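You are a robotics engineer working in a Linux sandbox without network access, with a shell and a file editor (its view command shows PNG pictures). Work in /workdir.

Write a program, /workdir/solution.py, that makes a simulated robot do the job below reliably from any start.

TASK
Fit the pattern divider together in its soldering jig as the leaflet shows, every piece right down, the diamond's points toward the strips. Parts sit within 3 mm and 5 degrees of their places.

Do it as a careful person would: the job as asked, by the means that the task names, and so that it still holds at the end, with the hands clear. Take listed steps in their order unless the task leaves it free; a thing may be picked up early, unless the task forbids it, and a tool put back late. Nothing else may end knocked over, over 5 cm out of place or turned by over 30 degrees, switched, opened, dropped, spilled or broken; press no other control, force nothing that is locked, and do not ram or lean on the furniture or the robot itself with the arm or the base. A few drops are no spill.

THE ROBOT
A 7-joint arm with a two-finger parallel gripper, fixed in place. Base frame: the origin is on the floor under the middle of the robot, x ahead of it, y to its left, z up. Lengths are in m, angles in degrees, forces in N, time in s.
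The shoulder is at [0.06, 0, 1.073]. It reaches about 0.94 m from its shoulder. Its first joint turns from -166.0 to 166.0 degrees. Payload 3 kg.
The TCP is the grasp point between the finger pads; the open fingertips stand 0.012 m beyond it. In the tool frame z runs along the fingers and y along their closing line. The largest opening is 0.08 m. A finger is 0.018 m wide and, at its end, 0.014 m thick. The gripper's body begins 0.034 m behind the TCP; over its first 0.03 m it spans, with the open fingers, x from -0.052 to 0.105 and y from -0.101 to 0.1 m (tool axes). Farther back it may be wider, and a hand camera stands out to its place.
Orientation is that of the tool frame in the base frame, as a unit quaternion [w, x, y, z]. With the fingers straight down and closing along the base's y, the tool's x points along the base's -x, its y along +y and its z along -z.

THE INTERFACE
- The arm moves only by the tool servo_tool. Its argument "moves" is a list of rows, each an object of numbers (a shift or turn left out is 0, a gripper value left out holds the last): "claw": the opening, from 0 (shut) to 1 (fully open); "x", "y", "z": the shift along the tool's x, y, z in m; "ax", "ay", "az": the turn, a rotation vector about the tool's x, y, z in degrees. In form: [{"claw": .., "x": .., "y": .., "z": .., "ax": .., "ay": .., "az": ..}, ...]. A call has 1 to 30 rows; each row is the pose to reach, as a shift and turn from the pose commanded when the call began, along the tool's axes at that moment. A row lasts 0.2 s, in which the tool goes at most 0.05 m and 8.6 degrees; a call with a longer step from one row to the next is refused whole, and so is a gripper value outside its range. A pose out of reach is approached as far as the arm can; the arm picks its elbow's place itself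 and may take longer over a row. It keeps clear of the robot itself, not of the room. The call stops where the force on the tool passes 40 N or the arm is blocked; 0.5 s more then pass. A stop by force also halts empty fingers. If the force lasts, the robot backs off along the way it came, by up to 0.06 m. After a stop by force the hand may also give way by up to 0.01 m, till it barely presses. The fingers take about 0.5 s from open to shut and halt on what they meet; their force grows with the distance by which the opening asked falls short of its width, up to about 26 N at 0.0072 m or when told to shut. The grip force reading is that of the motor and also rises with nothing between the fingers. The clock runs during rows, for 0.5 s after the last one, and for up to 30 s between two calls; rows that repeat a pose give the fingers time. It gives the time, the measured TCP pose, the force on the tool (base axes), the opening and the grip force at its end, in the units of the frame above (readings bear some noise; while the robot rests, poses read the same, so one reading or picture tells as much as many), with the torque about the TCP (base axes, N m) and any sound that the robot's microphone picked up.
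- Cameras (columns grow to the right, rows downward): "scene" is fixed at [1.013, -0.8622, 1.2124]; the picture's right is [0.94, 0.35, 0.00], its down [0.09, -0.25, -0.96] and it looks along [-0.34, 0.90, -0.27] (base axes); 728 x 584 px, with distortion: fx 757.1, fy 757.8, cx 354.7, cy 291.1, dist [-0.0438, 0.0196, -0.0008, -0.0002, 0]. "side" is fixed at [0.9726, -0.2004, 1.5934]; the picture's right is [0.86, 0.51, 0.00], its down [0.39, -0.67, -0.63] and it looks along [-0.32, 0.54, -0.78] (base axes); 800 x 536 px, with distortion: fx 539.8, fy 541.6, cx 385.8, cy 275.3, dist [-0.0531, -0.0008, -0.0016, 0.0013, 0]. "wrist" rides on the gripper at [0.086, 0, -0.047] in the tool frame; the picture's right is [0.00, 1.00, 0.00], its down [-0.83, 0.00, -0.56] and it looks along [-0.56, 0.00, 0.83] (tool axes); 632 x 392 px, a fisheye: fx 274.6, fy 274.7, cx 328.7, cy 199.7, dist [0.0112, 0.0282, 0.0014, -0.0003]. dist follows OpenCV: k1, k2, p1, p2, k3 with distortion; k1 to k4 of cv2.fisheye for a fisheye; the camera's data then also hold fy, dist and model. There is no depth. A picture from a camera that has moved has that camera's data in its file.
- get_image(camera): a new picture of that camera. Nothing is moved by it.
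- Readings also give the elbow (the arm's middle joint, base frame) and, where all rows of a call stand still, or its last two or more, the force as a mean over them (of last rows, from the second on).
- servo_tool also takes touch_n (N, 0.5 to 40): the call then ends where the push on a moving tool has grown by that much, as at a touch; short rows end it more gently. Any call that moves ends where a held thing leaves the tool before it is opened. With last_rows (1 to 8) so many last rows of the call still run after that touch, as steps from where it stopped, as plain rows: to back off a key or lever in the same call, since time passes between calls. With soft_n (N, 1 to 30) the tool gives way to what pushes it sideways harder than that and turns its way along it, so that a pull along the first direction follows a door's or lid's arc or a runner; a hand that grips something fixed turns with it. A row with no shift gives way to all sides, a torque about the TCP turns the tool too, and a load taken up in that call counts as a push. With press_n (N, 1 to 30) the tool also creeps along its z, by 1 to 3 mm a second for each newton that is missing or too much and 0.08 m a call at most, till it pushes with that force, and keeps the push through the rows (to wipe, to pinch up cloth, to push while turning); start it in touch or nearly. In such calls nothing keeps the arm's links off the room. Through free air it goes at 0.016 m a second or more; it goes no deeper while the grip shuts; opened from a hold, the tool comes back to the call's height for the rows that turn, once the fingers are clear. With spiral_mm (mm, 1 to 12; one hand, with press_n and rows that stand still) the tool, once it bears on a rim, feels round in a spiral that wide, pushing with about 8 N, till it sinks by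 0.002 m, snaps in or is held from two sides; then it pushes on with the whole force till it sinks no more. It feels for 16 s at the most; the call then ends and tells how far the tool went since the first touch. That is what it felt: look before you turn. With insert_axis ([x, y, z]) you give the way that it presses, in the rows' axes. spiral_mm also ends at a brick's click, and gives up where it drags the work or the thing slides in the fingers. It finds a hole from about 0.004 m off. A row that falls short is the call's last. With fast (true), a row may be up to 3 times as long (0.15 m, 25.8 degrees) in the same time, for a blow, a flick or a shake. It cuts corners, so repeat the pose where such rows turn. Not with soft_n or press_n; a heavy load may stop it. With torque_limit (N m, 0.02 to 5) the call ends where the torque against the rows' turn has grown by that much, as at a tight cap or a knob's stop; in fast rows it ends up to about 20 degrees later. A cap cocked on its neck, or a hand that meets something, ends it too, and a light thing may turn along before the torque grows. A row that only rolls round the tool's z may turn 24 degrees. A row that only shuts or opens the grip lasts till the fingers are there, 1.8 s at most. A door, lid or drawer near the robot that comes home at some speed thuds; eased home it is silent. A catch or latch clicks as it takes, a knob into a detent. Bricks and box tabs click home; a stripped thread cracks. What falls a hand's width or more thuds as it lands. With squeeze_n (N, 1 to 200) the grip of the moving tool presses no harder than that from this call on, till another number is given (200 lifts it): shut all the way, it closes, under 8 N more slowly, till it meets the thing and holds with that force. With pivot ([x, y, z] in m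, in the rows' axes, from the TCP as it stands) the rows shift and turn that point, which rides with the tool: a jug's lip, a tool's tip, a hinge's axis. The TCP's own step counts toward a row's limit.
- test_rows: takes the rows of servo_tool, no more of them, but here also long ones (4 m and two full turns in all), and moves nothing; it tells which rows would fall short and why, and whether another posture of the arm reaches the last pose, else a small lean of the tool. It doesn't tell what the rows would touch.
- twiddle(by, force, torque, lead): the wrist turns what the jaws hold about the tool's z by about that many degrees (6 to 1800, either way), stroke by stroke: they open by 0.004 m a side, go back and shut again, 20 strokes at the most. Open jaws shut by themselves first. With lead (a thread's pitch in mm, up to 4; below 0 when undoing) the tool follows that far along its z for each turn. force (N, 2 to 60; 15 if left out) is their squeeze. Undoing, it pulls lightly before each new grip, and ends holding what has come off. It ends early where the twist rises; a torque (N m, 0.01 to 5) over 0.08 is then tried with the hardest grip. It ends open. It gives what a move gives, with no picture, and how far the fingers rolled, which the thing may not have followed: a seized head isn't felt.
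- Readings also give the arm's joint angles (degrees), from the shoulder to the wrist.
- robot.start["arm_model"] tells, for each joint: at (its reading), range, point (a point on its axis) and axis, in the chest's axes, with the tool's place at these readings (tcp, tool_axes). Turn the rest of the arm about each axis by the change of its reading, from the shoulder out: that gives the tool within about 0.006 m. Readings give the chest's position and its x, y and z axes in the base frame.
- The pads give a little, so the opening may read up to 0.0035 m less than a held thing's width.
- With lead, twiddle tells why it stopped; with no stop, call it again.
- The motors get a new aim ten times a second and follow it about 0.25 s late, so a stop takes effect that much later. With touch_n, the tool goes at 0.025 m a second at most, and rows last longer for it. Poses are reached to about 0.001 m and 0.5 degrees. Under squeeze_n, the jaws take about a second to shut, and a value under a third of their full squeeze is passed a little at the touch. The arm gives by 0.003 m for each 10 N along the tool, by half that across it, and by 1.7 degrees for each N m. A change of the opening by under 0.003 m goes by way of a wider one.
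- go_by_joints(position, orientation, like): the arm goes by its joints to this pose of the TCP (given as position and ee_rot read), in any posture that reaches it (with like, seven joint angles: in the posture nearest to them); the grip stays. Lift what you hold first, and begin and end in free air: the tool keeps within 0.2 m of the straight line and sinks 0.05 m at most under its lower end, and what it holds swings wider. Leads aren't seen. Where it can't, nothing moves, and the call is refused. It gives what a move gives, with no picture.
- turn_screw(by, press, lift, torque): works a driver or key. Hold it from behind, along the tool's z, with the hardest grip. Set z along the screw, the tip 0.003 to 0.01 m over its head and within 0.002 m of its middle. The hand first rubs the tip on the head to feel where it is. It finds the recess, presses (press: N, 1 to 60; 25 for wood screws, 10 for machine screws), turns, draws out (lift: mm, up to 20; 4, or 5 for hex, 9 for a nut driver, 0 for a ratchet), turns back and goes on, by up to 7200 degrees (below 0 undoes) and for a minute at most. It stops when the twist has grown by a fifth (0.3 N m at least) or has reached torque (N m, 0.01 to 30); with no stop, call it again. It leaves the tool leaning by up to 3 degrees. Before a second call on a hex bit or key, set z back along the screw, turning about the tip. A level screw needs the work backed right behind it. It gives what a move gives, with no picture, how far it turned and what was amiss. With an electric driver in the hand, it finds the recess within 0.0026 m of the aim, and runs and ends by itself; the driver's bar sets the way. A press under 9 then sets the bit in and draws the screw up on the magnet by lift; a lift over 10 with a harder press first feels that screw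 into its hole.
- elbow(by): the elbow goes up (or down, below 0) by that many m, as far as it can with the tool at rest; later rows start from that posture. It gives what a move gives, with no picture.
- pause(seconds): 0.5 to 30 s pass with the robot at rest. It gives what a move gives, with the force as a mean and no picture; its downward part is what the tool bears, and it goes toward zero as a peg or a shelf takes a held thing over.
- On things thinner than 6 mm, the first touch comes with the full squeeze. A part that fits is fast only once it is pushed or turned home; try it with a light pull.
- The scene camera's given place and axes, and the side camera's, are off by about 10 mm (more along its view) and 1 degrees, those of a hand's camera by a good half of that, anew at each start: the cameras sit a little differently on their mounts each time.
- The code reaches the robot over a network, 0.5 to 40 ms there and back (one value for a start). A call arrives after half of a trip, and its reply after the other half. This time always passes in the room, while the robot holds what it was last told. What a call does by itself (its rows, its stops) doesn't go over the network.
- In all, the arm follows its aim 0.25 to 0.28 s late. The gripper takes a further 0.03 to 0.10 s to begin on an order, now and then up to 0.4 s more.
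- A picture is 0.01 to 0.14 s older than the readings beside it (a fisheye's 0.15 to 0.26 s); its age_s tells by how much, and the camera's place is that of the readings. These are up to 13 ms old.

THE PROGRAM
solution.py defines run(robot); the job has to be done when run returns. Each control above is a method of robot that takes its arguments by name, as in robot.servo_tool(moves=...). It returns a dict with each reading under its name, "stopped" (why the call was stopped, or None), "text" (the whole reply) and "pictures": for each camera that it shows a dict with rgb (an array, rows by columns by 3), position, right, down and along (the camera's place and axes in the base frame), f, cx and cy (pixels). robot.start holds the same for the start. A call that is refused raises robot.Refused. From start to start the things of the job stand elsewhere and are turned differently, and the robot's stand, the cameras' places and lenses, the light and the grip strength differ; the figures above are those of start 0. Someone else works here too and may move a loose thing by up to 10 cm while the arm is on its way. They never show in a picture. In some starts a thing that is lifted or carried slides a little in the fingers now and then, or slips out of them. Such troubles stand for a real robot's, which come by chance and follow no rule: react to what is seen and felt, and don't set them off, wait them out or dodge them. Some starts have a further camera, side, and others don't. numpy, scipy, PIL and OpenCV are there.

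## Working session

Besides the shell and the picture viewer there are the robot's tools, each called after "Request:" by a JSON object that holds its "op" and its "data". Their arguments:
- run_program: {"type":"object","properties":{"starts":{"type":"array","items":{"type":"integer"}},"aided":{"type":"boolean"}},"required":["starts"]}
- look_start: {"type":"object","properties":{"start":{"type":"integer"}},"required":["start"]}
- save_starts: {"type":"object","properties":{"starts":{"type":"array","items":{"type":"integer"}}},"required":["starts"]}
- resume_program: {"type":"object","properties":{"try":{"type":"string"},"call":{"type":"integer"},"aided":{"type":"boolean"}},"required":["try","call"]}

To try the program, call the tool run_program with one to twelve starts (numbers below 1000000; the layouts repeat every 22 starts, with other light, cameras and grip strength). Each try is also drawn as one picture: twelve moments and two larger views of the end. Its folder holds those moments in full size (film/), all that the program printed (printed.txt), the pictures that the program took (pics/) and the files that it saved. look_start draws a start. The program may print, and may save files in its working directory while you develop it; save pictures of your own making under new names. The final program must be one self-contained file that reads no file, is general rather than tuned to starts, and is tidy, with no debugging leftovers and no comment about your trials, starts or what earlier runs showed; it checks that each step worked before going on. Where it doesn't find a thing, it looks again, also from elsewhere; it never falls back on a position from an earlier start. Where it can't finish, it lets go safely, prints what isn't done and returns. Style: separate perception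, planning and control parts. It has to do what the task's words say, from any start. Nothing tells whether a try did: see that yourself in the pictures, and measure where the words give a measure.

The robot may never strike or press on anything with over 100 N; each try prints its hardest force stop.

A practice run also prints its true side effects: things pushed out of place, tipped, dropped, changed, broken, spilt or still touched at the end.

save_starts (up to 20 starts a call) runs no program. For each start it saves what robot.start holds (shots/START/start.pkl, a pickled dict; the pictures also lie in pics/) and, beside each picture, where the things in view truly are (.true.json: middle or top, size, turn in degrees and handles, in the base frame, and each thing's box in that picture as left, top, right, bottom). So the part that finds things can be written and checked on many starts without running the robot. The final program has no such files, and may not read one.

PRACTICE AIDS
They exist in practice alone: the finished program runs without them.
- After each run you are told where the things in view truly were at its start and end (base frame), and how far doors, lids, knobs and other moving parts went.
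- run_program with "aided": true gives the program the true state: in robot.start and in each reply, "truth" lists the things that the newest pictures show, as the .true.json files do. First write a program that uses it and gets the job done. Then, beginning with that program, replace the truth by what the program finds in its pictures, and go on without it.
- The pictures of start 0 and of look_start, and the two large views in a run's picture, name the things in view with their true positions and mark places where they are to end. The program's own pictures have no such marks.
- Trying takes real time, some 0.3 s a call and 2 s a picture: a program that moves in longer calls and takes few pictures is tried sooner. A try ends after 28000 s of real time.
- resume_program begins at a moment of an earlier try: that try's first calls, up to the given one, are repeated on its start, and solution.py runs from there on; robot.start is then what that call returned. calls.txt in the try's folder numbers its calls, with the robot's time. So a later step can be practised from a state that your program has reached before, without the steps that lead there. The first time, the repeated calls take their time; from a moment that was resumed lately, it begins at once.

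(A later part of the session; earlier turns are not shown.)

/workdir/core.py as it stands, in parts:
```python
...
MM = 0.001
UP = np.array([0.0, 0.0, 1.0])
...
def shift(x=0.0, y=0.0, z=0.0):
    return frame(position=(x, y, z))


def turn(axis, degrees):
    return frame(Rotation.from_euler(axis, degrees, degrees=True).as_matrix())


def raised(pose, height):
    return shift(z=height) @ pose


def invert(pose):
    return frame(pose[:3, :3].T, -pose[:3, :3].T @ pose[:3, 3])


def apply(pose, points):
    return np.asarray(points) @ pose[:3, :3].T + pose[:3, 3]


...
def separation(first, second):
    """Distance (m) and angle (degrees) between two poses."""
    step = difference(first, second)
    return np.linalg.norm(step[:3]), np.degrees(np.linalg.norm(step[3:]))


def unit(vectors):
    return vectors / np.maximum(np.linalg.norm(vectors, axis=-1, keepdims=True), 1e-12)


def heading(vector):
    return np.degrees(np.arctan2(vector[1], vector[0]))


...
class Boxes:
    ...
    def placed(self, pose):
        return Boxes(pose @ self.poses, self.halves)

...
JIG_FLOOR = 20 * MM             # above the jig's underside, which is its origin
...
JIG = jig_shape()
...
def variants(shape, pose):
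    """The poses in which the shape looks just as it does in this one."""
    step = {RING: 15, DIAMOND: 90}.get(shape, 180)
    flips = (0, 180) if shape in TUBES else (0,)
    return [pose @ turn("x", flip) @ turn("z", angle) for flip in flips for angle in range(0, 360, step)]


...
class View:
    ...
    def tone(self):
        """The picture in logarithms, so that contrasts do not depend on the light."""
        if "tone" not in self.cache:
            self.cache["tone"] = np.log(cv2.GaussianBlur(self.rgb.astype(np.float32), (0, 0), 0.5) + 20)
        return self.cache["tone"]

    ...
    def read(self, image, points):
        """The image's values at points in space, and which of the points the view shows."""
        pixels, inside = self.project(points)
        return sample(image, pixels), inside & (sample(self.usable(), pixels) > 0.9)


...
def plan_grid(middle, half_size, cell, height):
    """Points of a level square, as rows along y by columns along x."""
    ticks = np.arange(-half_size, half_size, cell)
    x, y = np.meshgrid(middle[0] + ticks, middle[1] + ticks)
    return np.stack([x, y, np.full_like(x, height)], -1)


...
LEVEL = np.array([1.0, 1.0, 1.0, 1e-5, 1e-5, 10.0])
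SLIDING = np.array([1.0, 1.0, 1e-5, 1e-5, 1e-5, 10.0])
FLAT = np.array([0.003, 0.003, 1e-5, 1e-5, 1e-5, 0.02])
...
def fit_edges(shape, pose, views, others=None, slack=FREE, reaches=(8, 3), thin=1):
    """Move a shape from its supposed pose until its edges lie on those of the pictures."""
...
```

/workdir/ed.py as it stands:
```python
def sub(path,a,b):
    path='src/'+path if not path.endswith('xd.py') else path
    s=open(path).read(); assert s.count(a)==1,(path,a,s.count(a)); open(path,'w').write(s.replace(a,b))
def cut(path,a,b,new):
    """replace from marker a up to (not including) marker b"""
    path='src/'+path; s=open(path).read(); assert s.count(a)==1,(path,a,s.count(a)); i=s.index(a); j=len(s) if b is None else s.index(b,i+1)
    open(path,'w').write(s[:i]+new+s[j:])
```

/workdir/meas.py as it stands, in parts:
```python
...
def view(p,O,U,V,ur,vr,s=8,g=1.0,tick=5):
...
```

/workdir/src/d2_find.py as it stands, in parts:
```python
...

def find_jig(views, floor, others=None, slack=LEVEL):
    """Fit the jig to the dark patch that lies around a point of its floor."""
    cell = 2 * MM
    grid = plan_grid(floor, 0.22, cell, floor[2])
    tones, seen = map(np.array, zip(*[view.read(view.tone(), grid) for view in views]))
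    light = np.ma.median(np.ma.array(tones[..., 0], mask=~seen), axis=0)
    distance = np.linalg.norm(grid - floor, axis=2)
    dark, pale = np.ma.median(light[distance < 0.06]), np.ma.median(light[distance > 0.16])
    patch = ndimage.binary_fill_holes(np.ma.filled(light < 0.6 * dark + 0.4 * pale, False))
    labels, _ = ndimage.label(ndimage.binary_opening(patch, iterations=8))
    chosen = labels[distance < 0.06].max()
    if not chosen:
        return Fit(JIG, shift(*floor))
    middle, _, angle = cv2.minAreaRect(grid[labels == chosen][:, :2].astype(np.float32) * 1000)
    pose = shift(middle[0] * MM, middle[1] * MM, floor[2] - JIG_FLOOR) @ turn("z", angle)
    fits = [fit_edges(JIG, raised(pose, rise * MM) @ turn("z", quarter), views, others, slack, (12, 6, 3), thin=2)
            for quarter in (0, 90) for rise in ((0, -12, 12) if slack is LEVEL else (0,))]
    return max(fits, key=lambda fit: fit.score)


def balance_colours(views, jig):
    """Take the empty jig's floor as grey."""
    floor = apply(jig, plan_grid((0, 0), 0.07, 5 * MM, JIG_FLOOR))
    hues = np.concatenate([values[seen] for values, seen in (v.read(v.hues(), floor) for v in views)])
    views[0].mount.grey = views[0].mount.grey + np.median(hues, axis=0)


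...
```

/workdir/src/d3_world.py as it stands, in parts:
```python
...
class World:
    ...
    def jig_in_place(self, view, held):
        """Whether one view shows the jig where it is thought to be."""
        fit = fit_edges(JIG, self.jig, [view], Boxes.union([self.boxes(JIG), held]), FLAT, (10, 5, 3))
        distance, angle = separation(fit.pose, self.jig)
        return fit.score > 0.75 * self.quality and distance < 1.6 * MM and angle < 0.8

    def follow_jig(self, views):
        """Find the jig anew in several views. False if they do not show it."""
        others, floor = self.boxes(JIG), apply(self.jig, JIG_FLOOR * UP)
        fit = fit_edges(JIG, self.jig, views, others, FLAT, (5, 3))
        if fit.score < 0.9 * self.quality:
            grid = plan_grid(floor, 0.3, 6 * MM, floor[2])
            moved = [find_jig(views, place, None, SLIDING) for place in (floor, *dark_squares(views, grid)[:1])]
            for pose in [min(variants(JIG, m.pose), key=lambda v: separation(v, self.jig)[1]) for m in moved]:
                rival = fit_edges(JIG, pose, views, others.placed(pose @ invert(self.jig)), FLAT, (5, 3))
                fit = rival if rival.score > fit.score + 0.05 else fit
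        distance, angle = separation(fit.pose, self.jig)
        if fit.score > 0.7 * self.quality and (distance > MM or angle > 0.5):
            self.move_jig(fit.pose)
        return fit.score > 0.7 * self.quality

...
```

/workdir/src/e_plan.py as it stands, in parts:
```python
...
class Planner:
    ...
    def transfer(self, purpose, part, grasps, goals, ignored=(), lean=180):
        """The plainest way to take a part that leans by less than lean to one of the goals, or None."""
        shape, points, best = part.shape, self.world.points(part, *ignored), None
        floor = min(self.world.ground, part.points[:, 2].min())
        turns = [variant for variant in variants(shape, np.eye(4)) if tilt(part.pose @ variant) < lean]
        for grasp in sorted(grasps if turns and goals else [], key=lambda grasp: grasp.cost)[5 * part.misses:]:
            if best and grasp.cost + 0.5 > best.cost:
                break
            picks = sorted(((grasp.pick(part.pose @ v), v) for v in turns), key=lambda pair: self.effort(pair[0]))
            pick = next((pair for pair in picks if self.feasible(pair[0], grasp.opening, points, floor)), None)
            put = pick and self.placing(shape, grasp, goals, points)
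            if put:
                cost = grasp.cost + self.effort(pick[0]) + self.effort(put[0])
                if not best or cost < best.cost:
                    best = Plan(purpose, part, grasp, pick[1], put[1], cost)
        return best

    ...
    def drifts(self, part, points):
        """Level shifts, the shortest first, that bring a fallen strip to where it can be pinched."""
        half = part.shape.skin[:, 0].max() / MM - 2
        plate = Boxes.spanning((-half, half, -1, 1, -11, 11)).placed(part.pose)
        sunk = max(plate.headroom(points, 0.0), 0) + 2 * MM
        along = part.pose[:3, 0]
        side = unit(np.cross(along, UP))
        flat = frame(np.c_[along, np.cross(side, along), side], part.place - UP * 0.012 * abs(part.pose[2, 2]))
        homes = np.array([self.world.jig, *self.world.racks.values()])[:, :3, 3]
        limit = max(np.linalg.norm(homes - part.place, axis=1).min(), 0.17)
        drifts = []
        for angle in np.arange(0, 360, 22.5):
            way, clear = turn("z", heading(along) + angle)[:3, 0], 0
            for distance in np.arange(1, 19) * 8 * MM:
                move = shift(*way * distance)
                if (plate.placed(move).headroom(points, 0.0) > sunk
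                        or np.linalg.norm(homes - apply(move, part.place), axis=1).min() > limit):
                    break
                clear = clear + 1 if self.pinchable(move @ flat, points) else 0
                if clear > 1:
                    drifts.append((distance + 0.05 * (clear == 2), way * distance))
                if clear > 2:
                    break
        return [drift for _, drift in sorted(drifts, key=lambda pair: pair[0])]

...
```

```bash
cd /workdir && cat src/f_control.py
```

```text
# =============================================================================================
# Control
# =============================================================================================

class Mishap(Exception):
    """A step did not go as it should; the things around a place need a new look."""

    def __init__(self, what, place):
        super().__init__(what)
        self.place = np.array(place)


class Arm:
    """Moves the tool to poses in the base frame, and takes its pictures."""

    def __init__(self, robot):
        self.robot = robot
        self.reach = Reach(robot.start)
        self.mount = Mount()
        self.bias = np.zeros(3)         # of the position readings, against the camera's poses
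        self.reply = robot.start

    @property
    def pose(self):
        w, x, y, z = self.reply["ee_rot"]
        return frame(Rotation.from_quat([x, y, z, w]).as_matrix(), self.reply["position"] - self.bias)

    @property
    def place(self):
        return self.pose[:3, 3]

    @property
    def opening(self):
        return self.reply["grip_width"]

    def rows(self, poses, opening=None):
        rows = []
        for local in invert(self.pose) @ np.array(poses):
            spin = Rotation.from_matrix(local[:3, :3]).as_rotvec(degrees=True)
            rows.append(dict(zip(("x", "y", "z", "ax", "ay", "az"), map(float, (*local[:3, 3], *spin)))))
            if opening is not None:
                rows[-1]["claw"] = float(np.clip(opening / FULL_OPENING, 0, 1))
        return rows

    def move(self, *goals, stride=0.04, opening=None, rest=0, **options):
        """Go straight from goal to goal and rest some rows at the last. Returns why it stopped, or None."""
        poses = [self.pose]
        for goal in goals:
            poses += self.reach.path(poses[-1], goal, stride)
        del poses[0]
        while poses:
            batch, poses = poses[:20], poses[20:]
            batch += [] if poses else batch[-1:] * rest
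            self.reply = self.robot.servo_tool(moves=self.rows(batch, opening), **options)
            if self.reply["stopped"]:
                break
        return self.reply["stopped"]

    def feel(self, goal, force, stride=2 * MM):
        """Go slowly toward a goal until the push has grown by a force."""
        return self.move(goal, stride=stride, touch_n=force)

    def settle(self, goal, tolerance=0.5 * MM, tries=2):
        """Take out what is left of the way to a near goal."""
        for _ in range(tries):
            distance, angle = separation(self.pose, goal)
            if distance < tolerance and angle < 0.4:
                break
            self.move(goal, stride=4 * MM, rest=1, touch_n=8)

    def grip(self, opening, **options):
        self.reply = self.robot.servo_tool(moves=[{"claw": float(opening / FULL_OPENING)}] * 3, **options)

    def look(self):
        self.reply = self.robot.pause(seconds=0.6)
        picture = self.robot.get_image(camera="wrist")["pictures"]["wrist"]
        return View(picture, self.mount, self.pose, self.opening)


@dataclass
class Load:
    """What the fingers hold."""
    shape: Shape
    held: np.ndarray        # its pose in the tool's frame

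    def tool(self, pose):
        """Where the tool is when the load has a pose."""
        return pose @ invert(self.held)


PROBES = [(0, 0), (0, 0)] + [(radius * np.cos(angle), radius * np.sin(angle))
                             for radius, count in ((0.9 * MM, 6), (1.7 * MM, 10), (2.6 * MM, 12))
                             for angle in 2 * np.pi * (np.arange(count) + 0.25) / count]


class Hands:
    """The skills of the job. Each checks its outcome and raises a Mishap if that is amiss."""

    def __init__(self, arm, world, planner):
        self.arm, self.world, self.planner = arm, world, planner
        self.load = None
        self.origin = None      # where the last part was taken

    def check_load(self):
        if self.load and self.arm.opening < (0.7 * MM if self.load.shape in STRIPS else 1.2 * MM):
            load, self.load = self.load, None
            raise Mishap(f"the {load.shape.name} is not in the fingers", self.arm.place)

    def go(self, *goals, **options):
        """A move through free air."""
        stopped = self.arm.move(*goals, **options)
        if stopped and "left the tool" in stopped and not self.load:
            stopped = self.arm.move(goals[-1], **options)
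        if stopped and self.load:
            self.arm.grip(0)
        self.check_load()
        if stopped:
            raise Mishap(f"the arm was stopped: {stopped}", self.arm.place)

    def travel(self, goal, opening=None, descend=True):
        """Up, over the things and down to the goal, or only to a safe height above it."""
        load = self.load and self.load.shape.boxes.placed(self.load.held)
        way = self.planner.way(self.arm.pose, goal, max(opening or 0, self.arm.opening), load)
        if way[0][2, 3] > self.arm.place[2] + 4 * MM:
            self.go(way[0], stride=0.012 if load else 0.03)
        self.go(*way[1:], opening=opening, rest=1)
        if descend and way[-1][2, 3] > goal[2, 3] + MM:
            self.go(goal, stride=0.02)

    def look_from(self, tools):
        views = []
        for tool in tools:
            self.travel(tool, None if self.load else FULL_OPENING)
            views.append(self.arm.look())
        return views

    def approach(self, plan):
        """Look at the part from just before its grasp. False if it proves to lie a little otherwise."""
        part, before = plan.part, plan.pick @ shift(z=-APPROACH)
        self.origin = part.place
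        self.travel(before, plan.grasp.opening)
        if not self.world.confirm(part, [self.arm.look()]):
            self.world.parts.remove(part)
            raise Mishap(f"the {part.shape.name} is no longer where it was", part.place)
        distance, angle = separation(before, plan.pick @ shift(z=-APPROACH))
        return distance < 6 * MM and angle < 10

    def take(self, plan):
        arm, part, grasp = self.arm, plan.part, plan.grasp
        pick = plan.pick
        self.go(pick @ shift(z=-0.024), stride=0.015, rest=1)
        arm.feel(pick @ shift(z=-6 * MM), 5, stride=4 * MM)
        flat = part.shape in STRIPS and grasp.width > 5 * MM
        arm.feel(pick @ shift(z=2 * MM if flat else 0), 3 if flat else 5)
        if separation(arm.pose, pick)[0] > 4 * MM:
            part.misses += 1
            self.withdraw()
            raise Mishap(f"the fingers met something before they were around the {part.shape.name}", part.place)
        step = difference(np.eye(4), invert(arm.pose) @ pick) * (1, 0, 1, 0, 1, 0)
        arm.grip(0, **({"press_n": 2} if flat and arm.reply["stopped"] else {}))
        self.world.parts.remove(part)
        self.load = Load(part.shape, nudge(np.eye(4), step) @ invert(grasp.hold))
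        self.check_load()
        if abs(arm.opening - grasp.width) > 4 * MM:
            self.let_go()
            raise Mishap(f"the fingers closed on something other than the {part.shape.name} as it lay", part.place)

    def withdraw(self):
        self.arm.move(self.arm.pose @ shift(z=-0.035), stride=0.012)

    def let_go(self, gap=8 * MM):
        self.arm.grip(min(self.arm.opening + gap, FULL_OPENING))
        self.load = None
        self.withdraw()

    def inspect(self):
        """See how the load sits in the fingers. Returns the view and the load's boxes in it."""
        load, view = self.load, self.arm.look()
        self.check_load()
        held = self.world.in_hand(load.shape, load.held, view)
        if held is not None:
            step = difference(load.held, held) * (1, 1, 1, 0, 1, 0)
            if load.shape in STRIPS and abs(step[2]) < 4 * MM:
                step *= (0.5, 0, 0, 0, abs(step[4]) > 0.02, 0)
            load.held = nudge(load.held, step)
        return view, load.shape.boxes.placed(view.tool @ load.held)

    def feel_underside(self, goal, rim):
        """Set a held strip down beside its slots, to learn how far it hangs below the fingers."""
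        arm, load = self.arm, self.load
        inward = np.sign(apply(invert(goal), self.world.jig[:3, 3])[1])
        beside = load.tool(goal @ shift(8 * MM, 8 * MM * inward, rim))
        height = max(arm.place[2] - beside[2, 3], 0) + 0.016
        self.go(raised(arm.pose, height + beside[2, 3] - arm.place[2]), raised(beside, height), stride=0.01)
        if arm.feel(raised(beside, -8 * MM), 3):
            load.held = nudge(load.held, np.r_[arm.pose[:3, :3].T @ UP * (beside[2, 3] - arm.place[2]), 0, 0, 0])
        self.go(raised(arm.pose, 5 * MM), stride=5 * MM)

    def lower(self, tool, rim, drop, firm):
        """Lower the load past the rim toward the tool's pose. True if it gets there, or to its drop."""
        arm = self.arm
        if not arm.feel(raised(tool, rim + 2.5 * MM), 3, stride=5 * MM):
            arm.settle(raised(tool, rim + 2 * MM))
            if self.load.shape in STRIPS:
                arm.feel(raised(tool, -3 * MM), 4)
                if arm.place[2] - tool[2, 3] > 1.5 * MM:
                    arm.feel(raised(tool, -3 * MM), 10, stride=1.5 * MM)
            elif not arm.feel(raised(tool, rim - 3.5 * MM), 3 if firm else 1.5, stride=0.5 * MM):
                arm.feel(raised(tool, drop or -3 * MM), 6)
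        self.check_load()
        return arm.place[2] - tool[2, 3] < drop + 2.5 * MM

    def insert(self, goal, rim, drop, sight):
        """Put the load in at goal, feeling for the way in, and let it go. False if it stays on the rim."""
        arm, load = self.arm, self.load
        strip = load.shape in STRIPS
        for attempt, offset in enumerate(PROBES[:14 if strip else None]):
            if attempt:
                self.go(raised(arm.pose, max(load.tool(goal)[2, 3] + rim - arm.place[2], 0) + 6 * MM), stride=5 * MM)
                sight = self.inspect()
            if strip and attempt in (2, 8):
                self.feel_underside(goal, rim)
            aim = shift(*self.world.play(load.shape, goal, *sight)) @ goal @ shift(*offset)
            if self.lower(load.tool(aim), rim, drop, attempt > 8):
                self.let_go()
                self.world.parts.append(Part(load.shape, goal, []))
                return True
        return False

    def hover(self, goal, rim):
        self.travel(raised(self.load.tool(goal), rim + 0.02), descend=False)
        return self.inspect()

    def seat(self, plan):
        world, shape, goal = self.world, self.load.shape, plan.goal
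        sight = self.hover(goal, RIM[shape])
        if not world.jig_in_place(*sight):
            seat = invert(world.jig) @ goal
            if not world.follow_jig(self.look_from(self.planner.circuit(world.jig[:3, 3]))):
                raise Mishap("the jig is no longer where it was", world.jig[:3, 3])
            goal = world.jig @ seat
            sight = self.hover(goal, RIM[shape])
        if not self.insert(goal, RIM[shape], plan.grasp.drop, sight):
            raise Mishap(f"the {shape.name} does not go into its seat", goal[:3, 3])

    def set_down(self, goal, gap=0.014):
        """Lower the load till it touches, about at the goal, and let it go."""
        tool = self.load.tool(goal)
        self.travel(raised(tool, 0.018))
        self.arm.feel(raised(tool, -8 * MM), 3)
        self.check_load()
        self.arm.grip(min(self.arm.opening + gap, FULL_OPENING))
        self.load = None

    def park(self, goal):
        strip = self.load.shape in STRIPS
        if strip and self.arm.opening < 5 * MM:
            upright = self.load.tool(goal)
            goal = raised(upright @ turn("x", 15), 0.02) @ self.load.held
        self.set_down(goal, 0.05 if strip else 0.014)
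        self.arm.move(raised(self.arm.pose, 0.04), stride=0.012)

    def erect(self, plan):
        """Lean a flat strip on the rails' ends and close the fingers on it, which stands it up."""
        arm, shape = self.arm, self.load.shape
        end = min(self.planner.rail_ends(), key=lambda pose: np.linalg.norm((pose - plan.goal)[:3, 3]))
        self.set_down(plan.goal, 0.02)
        yaw = 0 if arm.pose[:3, 0] @ end[:3, 0] < 0 else 180
        tool = end @ shift(0, MM, FINGERTIP) @ stance(yaw)
        self.go(raised(arm.pose, 8 * MM), raised(tool, 0.016), stride=0.01, opening=ERECT_OPENING)
        arm.feel(raised(tool, -3 * MM), 3)
        if arm.place[2] > tool[2, 3] + 3 * MM:
            self.withdraw()
            raise Mishap(f"the {shape.name} does not lean on the rails", end[:3, 3])
        tool[2, 3] = arm.place[2] + 0.7 * MM
        arm.move(tool, rest=1)
        arm.grip(9 * MM, squeeze_n=4)
        arm.move(shift(*-2.2 * MM * end[:3, 1]) @ tool, stride=MM, opening=0, rest=2, squeeze_n=200)
        if not 0.7 * MM < arm.opening < 4 * MM:
            self.let_go(0.03)
            raise Mishap(f"the {shape.name} did not stand up", end[:3, 3])
        standing = end @ shift(0, -MM, PART_HEIGHT / 2) @ turn("z", yaw)
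        arm.grip(6 * MM)
        arm.move(raised(arm.pose, 0.013), stride=4 * MM)
        arm.grip(0)
        step = difference(np.eye(4), invert(arm.pose) @ standing @ DOWN) * (1, 0, 1, 0, 1, 0)
        self.load = Load(shape, nudge(np.eye(4), step) @ DOWN)
        self.check_load()

    def drag(self, stroke):
        """Bear on a part with the fingertips and draw it along."""
        arm, part = self.arm, stroke.part
        self.origin = part.place
        self.travel(raised(stroke.start, 0.035), stroke.opening)
        if not arm.feel(raised(stroke.start, -0.012), 3, stride=3 * MM):
            part.misses += 1
            self.withdraw()
            raise Mishap(f"the {part.shape.name} is not felt where it was seen", part.place)
        end = raised(stroke.end, arm.place[2] - stroke.start[2, 3])
        arm.move(arm.pose, rest=2, press_n=5)
        arm.move(end, stride=max(separation(arm.pose, end)[0] / 19, 3 * MM), rest=2, press_n=5)
        self.withdraw()

    def press_home(self, part, seat):
        """Push a part that stands a little high in its seat right down."""
        arm, shape = self.arm, part.shape
        level = seat[2, 3] + shape.skin[:, 2].max()
        for tool in self.planner.pressing(part):
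            self.travel(raised(tool, 0.025), 0.0)
            arm.feel(raised(tool, level - 6 * MM - hand_boxes(0.0).placed(tool).bottom()), 12)
            height = hand_boxes(0.0).placed(arm.pose).bottom() - level
            self.withdraw()
            if height > 2 * MM:
                part.misses += 1
                raise Mishap(f"the {shape.name} does not go right down", part.place)
        part.pose, part.views, part.presses = seat, [], part.presses + 1
```

```bash
cd /workdir && cat src/g_job.py xd.py dev.py t22.py
```

```text
# =============================================================================================
# The job
# =============================================================================================

BENCH_HEIGHT = 0.75         # a usual one, only for the first look
MAX_MISHAPS = 16


class Stuck(Exception):
    """The job cannot go on."""


class Job:
    def __init__(self, robot):
        self.robot, self.arm, self.world = robot, Arm(robot), World()
        self.planner = Planner(self.arm.reach, self.world)
        self.hands = Hands(self.arm, self.world, self.planner)

    def likely_places(self):
        """Where the first pictures suggest the jig, then places all along the arm's front."""
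        shoulder = self.arm.reach.shoulder
        views = [View(picture, tool=self.arm.pose if name == "wrist" else None, opening=self.arm.opening)
                 for name, picture in self.robot.start["pictures"].items()]
        places = dark_squares(views, plan_grid(shoulder, 1.05, 8 * MM, BENCH_HEIGHT + JIG_FLOOR))
        places = [place for place in places if 0.3 < np.linalg.norm((place - shoulder)[:2]) < 0.9][:2]
        ahead = np.array([0.6, 0, BENCH_HEIGHT + JIG_FLOOR - shoulder[2]])
        return places + [shoulder + turn("z", bearing)[:3, :3] @ ahead for bearing in (0, 35, -35, 70, -70)]

    def locate_jig(self):
        """Look from high up until the jig is found. Returns those views and the marks in them."""
        planner = self.planner
        for place in self.likely_places():
            views = self.hands.look_from([planner.outlook(planner.beside(place, 0, -0.04), 0.36, 0, 18)])
            for square in dark_squares(views, plan_grid(place, 0.45, 8 * MM, place[2]))[:1]:
                views += self.hands.look_from(
                    planner.outlook(planner.beside(square, side * 0.22, -0.08), 0.32, side * 20, 20)
                    for side in (1, -1))
                marks = calibrate_mount(views, square)
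                middle = floor_level(marks, square)
                middle = next(iter(dark_squares(views, plan_grid(middle, 0.3, 6 * MM, middle[2]))), middle)
                fit = find_jig(views, middle)
                if fit.score > 0.4:
                    self.world.jig = fit.pose
                    return views, marks
        raise Stuck("the jig was not found")

    def survey(self):
        """Find the jig, calibrate the hand camera on it, and find the parts on both sides of it."""
        world, planner, hands = self.world, self.planner, self.hands
        views, marks = self.locate_jig()
        world.note_clutter(marks)
        middle = apply(world.jig, JIG_FLOOR * UP)
        sides = [planner.beside(middle, side * 0.27, -0.03) for side in (-1, 1)]
        views += hands.look_from(planner.outlook(sides[0], 0.24, swing) for swing in (-65, 55))
        views += hands.look_from(planner.outlook(middle, 0.2, *attitude) for attitude in (
            (170, -5, 0), (90, 0, -25), (0, -12, 0), (0, 38, 0), (-80, 0, 25)))
        views += hands.look_from(planner.outlook(sides[1], 0.24, swing) for swing in (-55, 65))
        marks = calibrate_mount(views, middle)
        self.arm.bias = reading_bias(views)
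        for view in views:
            view.tool = shift(*-self.arm.bias) @ view.tool
        middle = floor_level(marks, middle)
        fit = find_jig(nearest_views(views, middle, 7), middle)
        world.jig, world.quality, world.first_views = fit.pose, fit.score, views
        balance_colours(views, world.jig)
        for place in sides:
            world.update(views, place, 0.22)
        self.search()
        world.note_clutter(marks)

    def review(self, place):
        """Look at a place from three sides, and bring what is known of it up to date."""
        world = self.world
        views = self.hands.look_from(self.planner.circuit(np.r_[place[:2], world.ground + 0.015]))
        if np.linalg.norm((place - world.jig[:3, 3])[:2]) < 0.13:
            world.follow_jig(views)
        world.update(views, place)

    def search(self, *places):
        """Look for missing parts: at the given places first, then all over the bench within reach."""
        middle = self.world.jig[:3, 3]
        around = [self.planner.beside(middle, left, out) for out in (0, -0.16) for left in (0, -0.25, 0.25, -0.42, 0.42)]
        for place in [*places, *around]:
            if self.world.missing():
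                self.review(place)

    def adjust(self, part, seat):
        """Bring a part that is in its seat right down, or else turn it as it should be."""
        askew = part.shape is DIAMOND and misfit(DIAMOND, part.pose, seat)[1] < 2 * MM
        stroke = askew and self.planner.twisting(part, seat)
        if stroke:
            self.hands.drag(stroke)
            self.world.parts.remove(part)
            self.search(seat[:3, 3])
        else:
            self.hands.press_home(part, seat)

    def advance(self, shape):
        """One step toward having all parts of a shape in their seats."""
        world, hands = self.world, self.hands
        for part in world.parts:
            seat = world.seat_under(part)
            if part.shape is shape and seat is not None and not world.is_home(part):
                return self.adjust(part, seat)
        for _ in range(3):
            plan = self.planner.next_plan(shape)
            if plan is None:
                places = [part.place for part in world.loose() if part.shape is shape]
                raise Mishap(f"no {shape.name} was found that the hand can take", [*places, world.jig[:3, 3]][0])
            if isinstance(plan, Stroke):
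                hands.drag(plan)
                world.parts.remove(plan.part)
                return self.search(plan.part.place + plan.end[:3, 3] - plan.start[:3, 3])
            if hands.approach(plan):
                break
        hands.take(plan)
        if plan.purpose == "park":
            hands.park(plan.goal)
            return self.search(plan.goal[:3, 3])
        if plan.purpose == "erect":
            hands.erect(plan)
            plan = self.planner.onward(hands.load.shape, hands.load.held)
            if plan is None:
                raise Mishap(f"the {shape.name} cannot reach a seat as it is held", self.arm.place)
        return hands.seat(plan)

    def free_hand(self):
        """Put down what the fingers still hold, a pinched strip in a rack's slot. Returns where."""
        hands, load = self.hands, self.hands.load
        pinched = load.shape in STRIPS and self.arm.opening < 5 * MM
        goal = self.planner.free_slot(load.shape, load.held) if pinched else None
        if goal is None or not hands.insert(goal, RAIL_HEIGHT, 0.0, hands.hover(goal, RAIL_HEIGHT)):
            goal = self.planner.refuge(load.shape, load.held, self.arm.pose, hands.origin)
            hands.park(goal)
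        return goal[:3, 3]

    def recover(self, mishap):
        places = [self.free_hand()] if self.hands.load else []
        self.review(mishap.place)
        self.search(*places, *[] if self.hands.origin is None else [self.hands.origin])

    def assemble(self):
        """Work through the leaflet's steps, and look over the jig after each."""
        world, mishaps, mishap, stage = self.world, 0, None, LONG_STRIP
        while True:
            try:
                if mishap:
                    self.recover(mishap)
                    mishap = None
                shape = next((shape for shape in SEATS if world.open_seats(shape)), None)
                if shape is not stage:
                    self.review(world.jig[:3, 3])
                    self.search()
                    stage = next((shape for shape in SEATS if world.open_seats(shape)), None)
                elif shape is None:
                    return
                else:
                    self.advance(shape)
            except Mishap as trouble:
                print(f"Mishap: {trouble}.")
                mishap, mishaps = trouble, mishaps + 1
                if mishaps > MAX_MISHAPS:
                    raise Stuck("too many steps went wrong") from trouble

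    def finish(self):
        """Leave with empty, open fingers well above the work."""
        try:
            if self.hands.load:
                self.free_hand()
        except Mishap:
            if self.hands.load:
                self.arm.feel(raised(self.arm.pose, -0.12), 3, stride=5 * MM)
                self.hands.let_go()
        if self.world.jig is not None:
            self.arm.move(raised(self.arm.pose, max(self.world.ground + 0.2 - self.arm.place[2], 0)))
            self.arm.grip(FULL_OPENING)


def run(robot):
    job = Job(robot)
    try:
        job.survey()
        job.assemble()
        print("The divider is fitted together.")
    except (Stuck, Mishap, robot.Refused) as reason:
        print(f"Stopped: {reason}.")
        for shape, seats in SEATS.items():
            count = len(seats if job.world.jig is None else job.world.open_seats(shape))
            if count:
                print(f"Not fitted: {count} of {len(seats)} {shape.name} pieces.")
    job.finish()

# ---- development harness ----
import pickle,time,traceback
np.set_printoptions(suppress=True,linewidth=200,precision=1)
class Spy:
    def __init__(s,r): s.r=r; s.start=r.start; s.Refused=r.Refused; s.log=[]; s.label=''; s.f=open('log.txt','w'); s.snaps=[]
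    def __getattr__(s,n):
        def call(**k):
            o=getattr(s.r,n)(**k); s.log.append((s.label,n,k,o)); return o
        return call
    def say(s,*a): print(len(s.log),*a,file=s.f,flush=True)
def instrument(spy):
    def wrapm(cls,name,after=None,label=False):
        f=getattr(cls,name)
        def g(self,*a,**k):
            old=spy.label
            if label: spy.label=name
            t=time.process_time()
            try: r=f(self,*a,**k)
            except Mishap as e:
                if not getattr(e,'told',0): spy.say('MISHAP in',name,e,e.place*1000); e.told=1
                raise
            finally: spy.label=old
            if after:
                o=after(self,r,time.process_time()-t,*a,**k)
                if o is not None: spy.say(name,*o)
            return r
        setattr(cls,name,g)
    mm=lambda p:np.round(np.asarray(p)*1000,1)
    def pl(self,r,t,shape):
        if r is None: return ('None',shape.name)
        if isinstance(r,Stroke): return ('stroke',r.part.shape.name,mm(r.part.place),'tilt %.0f'%tilt(r.part.pose),'by',mm((r.end-r.start)[:3,3]),'lean %.0f'%tilt(r.start@DOWN),'%.1fs'%t)
        g=r.grasp; return (r.purpose,r.part.shape.name,mm(r.part.place),'tilt %.0f'%tilt(r.part.pose),'cost %.1f'%r.cost,'hold',mm(g.hold[:3,3]),'lean %.0f roll %.0f'%(tilt(g.hold@DOWN),g.roll),'j7 %.0f'%self.reach.roll(r.pick),'%.1fs'%t)
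    wrapm(Planner,'next_plan',pl)
    cv=World.convincing
    def conv(self,fit,*a):
        self.lastfit=fit; return cv(self,fit,*a)
    World.convincing=conv
    def cf(self,r,t,part,views):
        f=self.lastfit; seat=self.seat_under(part)
        if r and len(views)>1 and f.score>.8*self.quality and (seat is None or self.is_home(part)): return None
        return (r,part.shape.name,mm(part.place),'%.2f %.2f %.2f %.0f'%(f.score/self.quality,f.detail/self.quality,f.colour,f.seen),'' if seat is None else np.array(misfit(part.shape,part.pose,seat))*(1000,1000,1,1))
    wrapm(World,'confirm',cf)
    ad=World.adopt
    def adopt(self,fits,views):
        n=len(self.parts); ad(self,fits,views)
        if self.first_views is not views and len(self.clutter) and getattr(self,'begun',0):
            for p in self.parts[n:]:
                f=[f for f in fits if f.pose is p.pose][0]; spy.say('adopt',p.shape.name,mm(p.place),'tilt %.0f'%tilt(p.pose),'%.2f %.2f %.2f'%(f.score/self.quality,f.detail/self.quality,f.colour))
    World.adopt=adopt
    lk=Arm.look
    def look(self):
        v=lk(self); v.i=len(spy.log); spy.mount=self.mount; return v
    Arm.look=look
    def snap(w,what,**k):
        spy.snaps.append(dict(what=what,call=len(spy.log),jig=w.jig,racks={k.name:v for k,v in w.racks.items()},parts=[(p.shape.name,p.pose,[v.i for v in p.views],p.felt,p.misses) for p in w.parts],clutter=w.clutter,quality=w.quality,first=[v.i for v in w.first_views],error=spy.mount.error,grey=spy.mount.grey,**k))
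    up=World.update
    def update(self,views,middle,half=.2):
        snap(self,'update',views=[v.i for v in views],middle=middle,half=half); return up(self,views,middle,half)
    World.update=update
    npl=Planner.next_plan
    def next_plan(self,shape):
        snap(self.world,'plan',shape=shape.name); return npl(self,shape)
    Planner.next_plan=next_plan
    def upd(self,r,t,views,middle,half=.2):
        return (mm(middle),'missing',[s.name for s in self.missing()],'%.1fs'%t)
    wrapm(World,'update',upd)
    wrapm(World,'in_hand',lambda s,r,t,sh,held,v:(None,) if r is None else (difference(held,r)*np.repeat((1000,57.3),3),))
    wrapm(World,'play',lambda s,r,t,*a:(mm(r),) if r.any() else None)
    wrapm(World,'follow_jig',lambda s,r,t,*a:None if r else (r,))
    wrapm(World,'jig_in_place',lambda s,r,t,*a:None if r else (r,))
    wrapm(Planner,'twisting',lambda s,r,t,p,seat:(r is not None,np.array(misfit(p.shape,p.pose,seat))*(1000,1000,1,1)))
    wrapm(World,'move_jig',lambda s,r,t,p:(mm(p[:3,3]),heading(p[:3,0])))
    def fe(self,r,t,goal,force,stride=0):
        if spy.label in('insert','press_home','erect','feel_underside','set_down','drag') and (r or force>2) and stride!=5*MM or (r and spy.label): return (spy.label,force,'T' if r else '-',mm(self.place-goal[:3,3]),np.array(self.reply['ft_force']),np.array(self.reply['moment'])*100)
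    wrapm(Arm,'feel',fe)
    for n in 'approach take inspect insert feel_underside seat set_down park erect press_home look_from let_go drag'.split():
        wrapm(Hands,n,(lambda s,r,t,p:('w',mm(s.arm.opening))) if n=='take' else None,True)
    def sv(self,r,t):
        w=self.world; w.begun=1; spy.bias=self.arm.bias
        return ('q %.2f'%w.quality,'jig',mm(w.jig[:3,3]),'%.1f'%heading(w.jig[:3,0]),'bias',mm(self.arm.bias),'mount',difference(np.eye(4),self.arm.mount.error)*np.repeat((1000,57.3),3),'clutter',len(w.clutter),mm(w.clutter[:,2].max(initial=0)),'%.0fs'%t)
    wrapm(Job,'survey',sv)
_run=run
def run(robot):
    spy=Spy(robot); instrument(spy)
    try: _run(spy)
    except Exception: spy.say(traceback.format_exc()); raise
    finally: pickle.dump((spy.log,spy.snaps,getattr(spy,'bias',None),{k:v for k,v in robot.start.items() if k!='pictures'}),open('log.pkl','wb'))
from core import *
import pickle,time
np.set_printoptions(suppress=True,linewidth=170,precision=3)
def rd(s):
    q=s['ee_rot']; return frame(Rotation.from_quat([*q[1:],q[0]]).as_matrix(),s['position'])
def survey(i):
    S=pickle.load(open(f'runs/007_start{i}/survey.pkl','rb')); m=Mount()
    V=[View(v['pic'],m,rd(v['state']),v['state']['grip_width']) for v in S['views']]
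    return V,S['truth0']
SH={'soldering jig':JIG,'long brass strip':LONG_STRIP,'tinned cross strip':CROSS_STRIP,'copper ring':RING,'copper diamond':DIAMOND,'bridge handle':HANDLE}
def tpose(t,board=None):
    sh=SH[t['name']]; P=shift(*t['centre'])@turn('z',t['yaw']+(90 if sh is HANDLE else 0))
    if sh is JIG: P=P@shift(z=-0.016)
    if board is None: return P
    B=shift(*board['centre'])@turn('z',board['yaw'])
    if sh is HANDLE and 1<t['tilt']<6:
        e=[np.abs(apply(invert(B)@P,(s*.075,0,0))[:2])-(.37,.16) for s in(1,-1)]
        P=P@turn('y',t['tilt']*(1 if e[0].max()>e[1].max() else -1))
    if 45>t['tilt']>5 and sh in(RING,DIAMOND):
        l=apply(invert(B),P[:3,3])
        out=B[:3,0]*np.sign(l[0]) if abs(l[0])-.37>abs(l[1])-.16 else B[:3,1]*np.sign(l[1])
        P=nudge(P,np.r_[0,0,0,np.cross(UP,out)*np.radians(t['tilt'])])
    return P
def boardof(T):
    b=np.mean([t['centre'] for t in T if 'brass' in t['name']],0); return dict(centre=[b[0]+.1325,b[1]-.2205,.75],yaw=-45)
CAM=frame(np.array([[0,-.8264,-.5631],[1,0,0],[0,-.5631,.8264]]),(.0858,0,-.0474))
def load(path):
    L=pickle.load(open(path+'/log.pkl','rb')); m=Mount(); V=[]
    for i,(lab,n,k,o) in enumerate(L):
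        if n=='get_image' and 'wrist' in o['pictures']:
            v=View(o['pictures']['wrist'],m,None,L[i-1][3]['grip_width']); v.tool=v.reported@invert(CAM); v.label=lab; v.i=i+1; v.truth=o.get('truth'); V.append(v)
    return V
def draw(view,items,scale=3,others=None,crop=True,gamma=.8):
    im=cv2.resize((255*(view.rgb[...,::-1]/255.)**gamma).astype('u1'),None,fx=scale,fy=scale,interpolation=cv2.INTER_CUBIC); A=[]
    for sh,P in items:
        bl=Boxes.union([sh.boxes.placed(P),view.hand(),others or Boxes()])
        _,px,nr,_,w=visible_edges(sh.edges,P,view,bl); A.append(px)
        for p in px: cv2.circle(im,tuple(np.round(((p+.5)*scale-.5)*8).astype(int).tolist()),6,(0,255,0),-1,cv2.LINE_AA,3)
    A=np.concatenate(A) if A else []
    if crop and len(A):
        a=np.maximum(A.min(0)-12,0).astype(int)*scale; b=(A.max(0)+12).astype(int)*scale; im=im[a[1]:b[1],a[0]:b[0]]
    return im
def sheet(ims,path='v/a.png',W=1900):
    rows=[[]]
    for i in ims:
        if sum(j.shape[1]+4 for j in rows[-1])+i.shape[1]>W and rows[-1]: rows.append([])
        rows[-1].append(i[:,:W])
    out=[]
    for r in rows:
        h=max(i.shape[0] for i in r); x=np.hstack([np.pad(i,((0,h+4-i.shape[0]),(0,4),(0,0))) for i in r]); out.append(x)
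    w=max(o.shape[1] for o in out); cv2.imwrite(path,np.vstack([np.pad(o,((0,0),(0,w-o.shape[1]),(0,0))) for o in out]))
def dd(A,B):
    d=difference(np.eye(4),invert(A)@B); return np.r_[d[:3]*1000,np.degrees(d[3:])]
def ortho(view,P,ur,vr,s=8,gamma=.8):
    u,v=np.meshgrid(np.arange(ur[0],ur[1],1/s),np.arange(vr[0],vr[1],1/s))
    px,ins=view.project(apply(P,np.stack([u,v,0*u],-1)*MM))
    im=cv2.remap(view.rgb,px.astype('f4'),None,cv2.INTER_CUBIC)*ins[...,None]
    im=np.ascontiguousarray((255*(im[...,::-1]/255.)**gamma).astype('u1'))
    for k in range(-400,400):
        if s<4 and k%10: continue
        x=int((k-ur[0])*s); cv2.line(im,(x,0),(x,10 if k%5==0 else 4),(0,255,0),1)
        if k%(10 if s>=4 else 50)==0: cv2.putText(im,str(k),(x-10,24),0,0.4,(0,255,255),1)
        y=int((k-vr[0])*s); cv2.line(im,(0,y),(10 if k%5==0 else 4,y),(0,255,0),1)
        if k%(10 if s>=4 else 50)==0: cv2.putText(im,str(k),(12,y+4),0,0.4,(0,255,255),1)
    return im
def surveyed(i):
    C=pickle.load(open('cal007.pkl','rb')); V,T=survey(i); B=boardof(T); V[0].mount.error=C[i][0]; J=C[i][1]
    b=np.mean([difference(v.reported@invert(CAM),v.tool) for v in V],0)[:3]*(1,1,0)
    items=[(SH[t['name']],shift(*-b)@tpose(t,B)) for t in T if t['name'] in SH]
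    balance_colours(V,J)
    return V,J,items
def match(sh,P,items):
    s,Q=min(items,key=lambda it:np.linalg.norm(it[1][:3,3]-P[:3,3]))
    ax=2 if s in(RING,DIAMOND) else 0
    a=np.degrees(np.arccos(min(1,abs(P[:3,ax]@Q[:3,ax]))))
    r=np.degrees(np.arccos(min(1,max(abs(P[:3,0]@Q[:3,0]),abs(P[:3,0]@Q[:3,1]))))) if s is DIAMOND else 0 if s is RING else np.degrees(np.arccos(np.clip(P[:3,2]@Q[:3,2],-1,1)))
    return f'{"ok" if s is sh else s.name} d{np.linalg.norm(P[:3,3]-Q[:3,3])*1000:.1f} a{a:.0f} r{r:.0f}'
def top(F,key,n=8):
    F=sorted(F,key=lambda f:-key(f)); G=[]
    for f in F:
        if all(np.linalg.norm(f.pose[:3,3]-g.pose[:3,3])>.018 for g in G): G.append(f)
    return G[:n]
def show(G,items): return ' | '.join(f'{f.shape.name[0]} {f.score:.2f} {f.detail:.2f} {f.colour:.2f} '+match(f.shape,f.pose,items) for f in G)
import os
def loadcal(path):
    V=load(path); f=path+'/cal.pkl'
    T=V[0].truth; J=tpose([t for t in T if 'jig' in t['name']][0])
    if not os.path.exists(f):
        st=path.split('start')[-1]; C=pickle.load(open('cal007.pkl','rb'))
        if int(st) in C: e=C[int(st)][0]
        else:
            calibrate_mount([v for v in V if v.label=='find'][:9]+V[:1],J[:3,3]+(0,0,.01)); e=V[0].mount.error
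        pickle.dump(e,open(f,'wb'))
    V[0].mount.error=pickle.load(open(f,'rb'))
    L=pickle.load(open(path+'/log.pkl','rb'))
    b=np.median([difference(v.tool,rd(L[v.i-2][3]))[:3] for v in V],0)
    for v in V: v.tool=rd(L[v.i-2][3]); v.tool[:2,3]-=b[:2]; v.bias=b*(1,1,0)
    balance_colours(V[:1],J)
    return V,shift(*-V[0].bias)@J
NAMES={s.name:s for s in (JIG,RACK,*SEATS)}
class Run:
        import glob
        path=glob.glob('runs/'+path)[0]
        d=pickle.load(open(path+'/log.pkl','rb')); s.log,s.snaps,s.bias=d[:3]; s.start=d[3] if len(d)>3 else pickle.load(open('shots/0/start.pkl','rb')); s.mount=Mount(); s.V={}; s.path=path
        l=s.snaps[-1] if s.snaps else None
        if l is not None: s.mount.error,s.mount.grey=(l['error'],l['grey']) if isinstance(l,dict) else l[6:8]
        if s.bias is None: s.bias=np.zeros(3)
        for i,(lab,n,k,o) in enumerate(s.log):
            if n=='get_image':
                r=s.log[i-1][3]; v=View(o['pictures']['wrist'],s.mount,shift(*-s.bias)@rd(r),r['grip_width']); v.i=i+1; v.label=lab; s.V[i+1]=v
    def snap(s,call,what=None):
        return [n for n in s.snaps if n['call']<=call and what in(None,n['what'])][-1]
    def world(s,n):
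        w=World(); w.jig=n['jig']; w.racks={NAMES[k]:v for k,v in n['racks'].items()}; w.clutter=n['clutter']; w.quality=n['quality']; w.first_views=[s.V[i] for i in n['first']]
        w.parts=[Part(NAMES[a],b,[s.V[i] for i in c],d,e) for a,b,c,d,e in n['parts']]; return w
    def planner(s,w): return Planner(Reach(s.start),w)
    def pics(s,*ii,things=(),scale=1.5,path='v/a.png',crop=False):
        ims=[]
        for i in ii:
            im=draw(s.V[i],things,scale,crop=crop); cv2.putText(im,f'{i} {s.V[i].label}',(5,20),0,.7,(0,255,255),2); ims.append(im)
        sheet(ims,path)
mm=lambda p:np.round(np.asarray(p)*1000,1)
from dev import *
for name,call in(('013_start1',191),('013_start8',127),('013_start8',150),('013_start8',111)):
    R=Run(name); n=R.snap(call,'plan'); w=R.world(n); P=R.planner(w); t=time.time(); r=P.next_plan(NAMES[n['shape']])
    if isinstance(r,Stroke): print(name,call,'stroke',mm(r.start[:3,3]),mm((r.end-r.start)[:3,3]),tilt(r.start@DOWN),time.time()-t)
    else: print(name,call,r and (r.purpose,r.part.shape.name,mm(r.part.place),mm(r.goal[:3,3]),r.cost),time.time()-t)
for name in('013_start6','013_start7'):
  R=Run(name)
  for n in R.snaps:
    if n['what']!='update' or n['call']<60 or n['call']>500 or np.linalg.norm((n['middle']-n['jig'][:3,3])[:2])>.01: continue
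    w=R.world(n); V=[R.V[i] for i in n['views']]; J=w.jig; t=time.time(); ok=w.follow_jig(V); w.update(V,n['middle'])
    out=[]
    for d in((.025,0,0),(0,.05,0),(.06,-.06,0)):
        w2=R.world(n); w2.move_jig(shift(*d)@J@turn('z',6)); out.append((w2.follow_jig(V),round(separation(w2.jig,J)[0]*1000,1)))
    print(name,n['call'],ok,w.jig is J,[(p.shape.name,np.array(misfit(p.shape,p.pose,w.seat_under(p)))*(1000,1000,1,1)) for p in w.parts if w.seat_under(p) is not None and not w.is_home(p)],[s.name for s in w.missing()],out,round(time.time()-t))
```

```bash
cd /workdir && sed -i 's/p\.felt/p.presses/' xd.py && cat > e1.py <<'EOF'
from ed import *
cut('d2_find.py','def find_jig(','def balance_colours(','''def find_jig(views, floor, others=None, slack=LEVEL):
    """Fit the jig to the darkest square outline near a point of its floor."""
    cell = 4 * MM
    grid = plan_grid(floor, 0.28, cell, floor[2])
    tones, seen = map(np.array, zip(*[view.read(view.tone(), grid) for view in views]))
    light = np.ma.median(np.ma.array(tones[..., 0], mask=~seen), axis=0)
    light = np.ma.filled(light - np.ma.median(light), 0).astype(np.float32)
    angles, contrasts = range(0, 90, 4), []
    for angle in angles:
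        extent = np.abs(apply(turn("z", -angle), plan_grid((0, 0), 0.18, cell, 0))).max(-1)
        inner, outer = (extent > 0.08) & (extent < 0.102), (extent > 0.106) & (extent < 0.122)
        contrasts.append(cv2.filter2D(light, -1, outer / outer.sum() - inner / inner.sum()))
    contrasts = np.where(np.linalg.norm(grid - floor, axis=2) < 0.14, contrasts, -np.inf)
    best, row, column = np.unravel_index(contrasts.argmax(), contrasts.shape)
    pose = shift(*grid[row, column] - JIG_FLOOR * UP) @ turn("z", angles[best])
    fits = [fit_edges(JIG, raised(pose, rise * MM) @ turn("z", quarter), views, others, slack, (12, 6, 3), thin=2)
            for quarter in (0, 90) for rise in ((0, -12, 12) if slack is LEVEL else (0,))]
    return max(fits, key=lambda fit: fit.score)


''')
cut('d3_world.py','''            grid = plan_grid(floor, 0.3, 6 * MM, floor[2])
            moved =''','        distance, angle = separation(fit.pose, self.jig)\n        if fit.score > 0.7','''            pose = min(variants(JIG, find_jig(views, floor, None, SLIDING).pose),
                       key=lambda variant: separation(variant, self.jig)[1])
            rival = fit_edges(JIG, pose, views, others.placed(pose @ invert(self.jig)), FLAT, (5, 3))
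            fit = rival if rival.score > fit.score + 0.05 else fit
''')
sub('e_plan.py','''            way, clear = turn("z", heading(along) + angle)[:3, 0], 0
''','''            way, clear = turn("z", heading(along) + angle)[:3, 0], 0
            outward = max(way @ unit((part.place - self.reach.shoulder) * (1, 1, 0)), 0)
''')
sub('e_plan.py','drifts.append((distance + 0.05 * (clear == 2), way * distance))','drifts.append((distance + 0.05 * (clear == 2) + 0.1 * outward, way * distance))')
sub('e_plan.py','''"""Level shifts, the shortest first, that''','''"""Level shifts, the short and inward ones first, that''')
sub('e_plan.py','''            if best and grasp.cost + 0.5 > best.cost:''','''            if best and (ignored or grasp.cost + 0.5 > best.cost):''')
EOF
python3 e1.py && ./build.sh xd.py && time python3 t22.py
```

```text
013_start1 191 stroke [687.4 319.6 763.4] [-73.7 -73.4   0. ] 0.0 1.3050792217254639
013_start8 127 ('park', 'ring', array([380.2, 464.5, 761.9]), array([655.3, 178. , 761.8]), np.float64(0.05306482800704304)) 33.19265651702881
013_start8 150 ('erect', 'long strip', array([569.3, 397.9, 777.2]), array([408.2, 508.1, 760.3]), np.float64(26.256083028941696)) 4.204248666763306
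013_start8 111 ('park', 'ring', array([380.2, 464.5, 761.9]), array([655.3, 178. , 761.8]), np.float64(0.05306482800704304)) 28.980720043182373
013_start6 124 True True [] [] [(np.True_, np.float64(0.3)), (np.True_, np.float64(0.3)), (np.True_, np.float64(0.3))] 2
013_start6 204 True True [] [] [(np.False_, np.float64(25.0)), (np.False_, np.float64(50.0)), (np.True_, np.float64(8.4))] 2
013_start6 220 True True [] [] [(np.False_, np.float64(25.0)), (np.False_, np.float64(50.0)), (np.False_, np.float64(84.9))] 2
013_start6 319 True True [] [] [(np.True_, np.float64(0.4)), (np.True_, np.float64(0.4)), (np.True_, np.float64(0.4))] 4
013_start6 337 True True [('cross strip', array([0.861, 3.493, 1.13 , 0.026]))] [] [(np.True_, np.float64(0.4)), (np.False_, np.float64(50.0)), (np.True_, np.float64(0.4))] 3
013_start6 363 True True [] [] [(np.True_, np.float64(0.3)), (np.True_, np.float64(0.3)), (np.True_, np.float64(0.3))] 3
013_start6 388 True True [] [] [(np.True_, np.float64(0.6)), (np.True_, np.float64(0.6)), (np.True_, np.float64(0.6))] 3
013_start6 419 True True [] [] [(np.True_, np.float64(0.5)), (np.True_, np.float64(0.5)), (np.True_, np.float64(0.5))] 3
013_start6 446 True True [('cross strip', array([ 3.063, 12.484,  0.69 ,  0.217]))] [] [(np.True_, np.float64(0.5)), (np.True_, np.float64(0.5)), (np.True_, np.float64(0.5))] 4
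013_start7 115 True True [] [] [(np.True_, np.float64(0.3)), (np.True_, np.float64(0.3)), (np.True_, np.float64(0.3))] 2
013_start7 230 True True [] [] [(np.True_, np.float64(0.1)), (np.True_, np.float64(0.1)), (np.True_, np.float64(0.1))] 2
013_start7 317 True True [] [] [(np.True_, np.float64(0.1)), (np.True_, np.float64(0.1)), (np.True_, np.float64(0.1))] 3
013_start7 363 True True [('diamond', array([1.423, 0.005, 0.003, 3.316]))] [] [(np.True_, np.float64(0.0)), (np.True_, np.float64(0.0)), (np.True_, np.float64(0.0))] 4
013_start7 388 True True [('diamond', array([1.616, 0.001, 0.002, 3.267]))] [] [(np.True_, np.float64(0.2)), (np.True_, np.float64(0.2)), (np.True_, np.float64(0.2))] 4
real	1m52.110s
user	1m43.817s
sys	0m8.324s
```

```bash
cd /workdir && cat t16.py
```

```text
from dev import *
import sys
st0=pickle.load(open('shots/0/start.pkl','rb'))
for i in map(int,sys.argv[1:]):
    V,J,items=surveyed(i); t=time.time(); W=World(); f=find_jig(V,J[:3,3]+(0,0,.02)); W.jig,W.quality=f.pose,f.score; W.first_views=V
    P=Planner(Reach(st0),W)
    for left in(.27,-.27): W.update(V,P.beside(J[:3,3],left,-.03),.22)
    print(i,round(time.time()-t),round(W.quality,2),[s.name for s in W.missing()],' | '.join(p.shape.name[0]+' '+match(p.shape,p.pose,items)[3:] for p in W.parts))
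```

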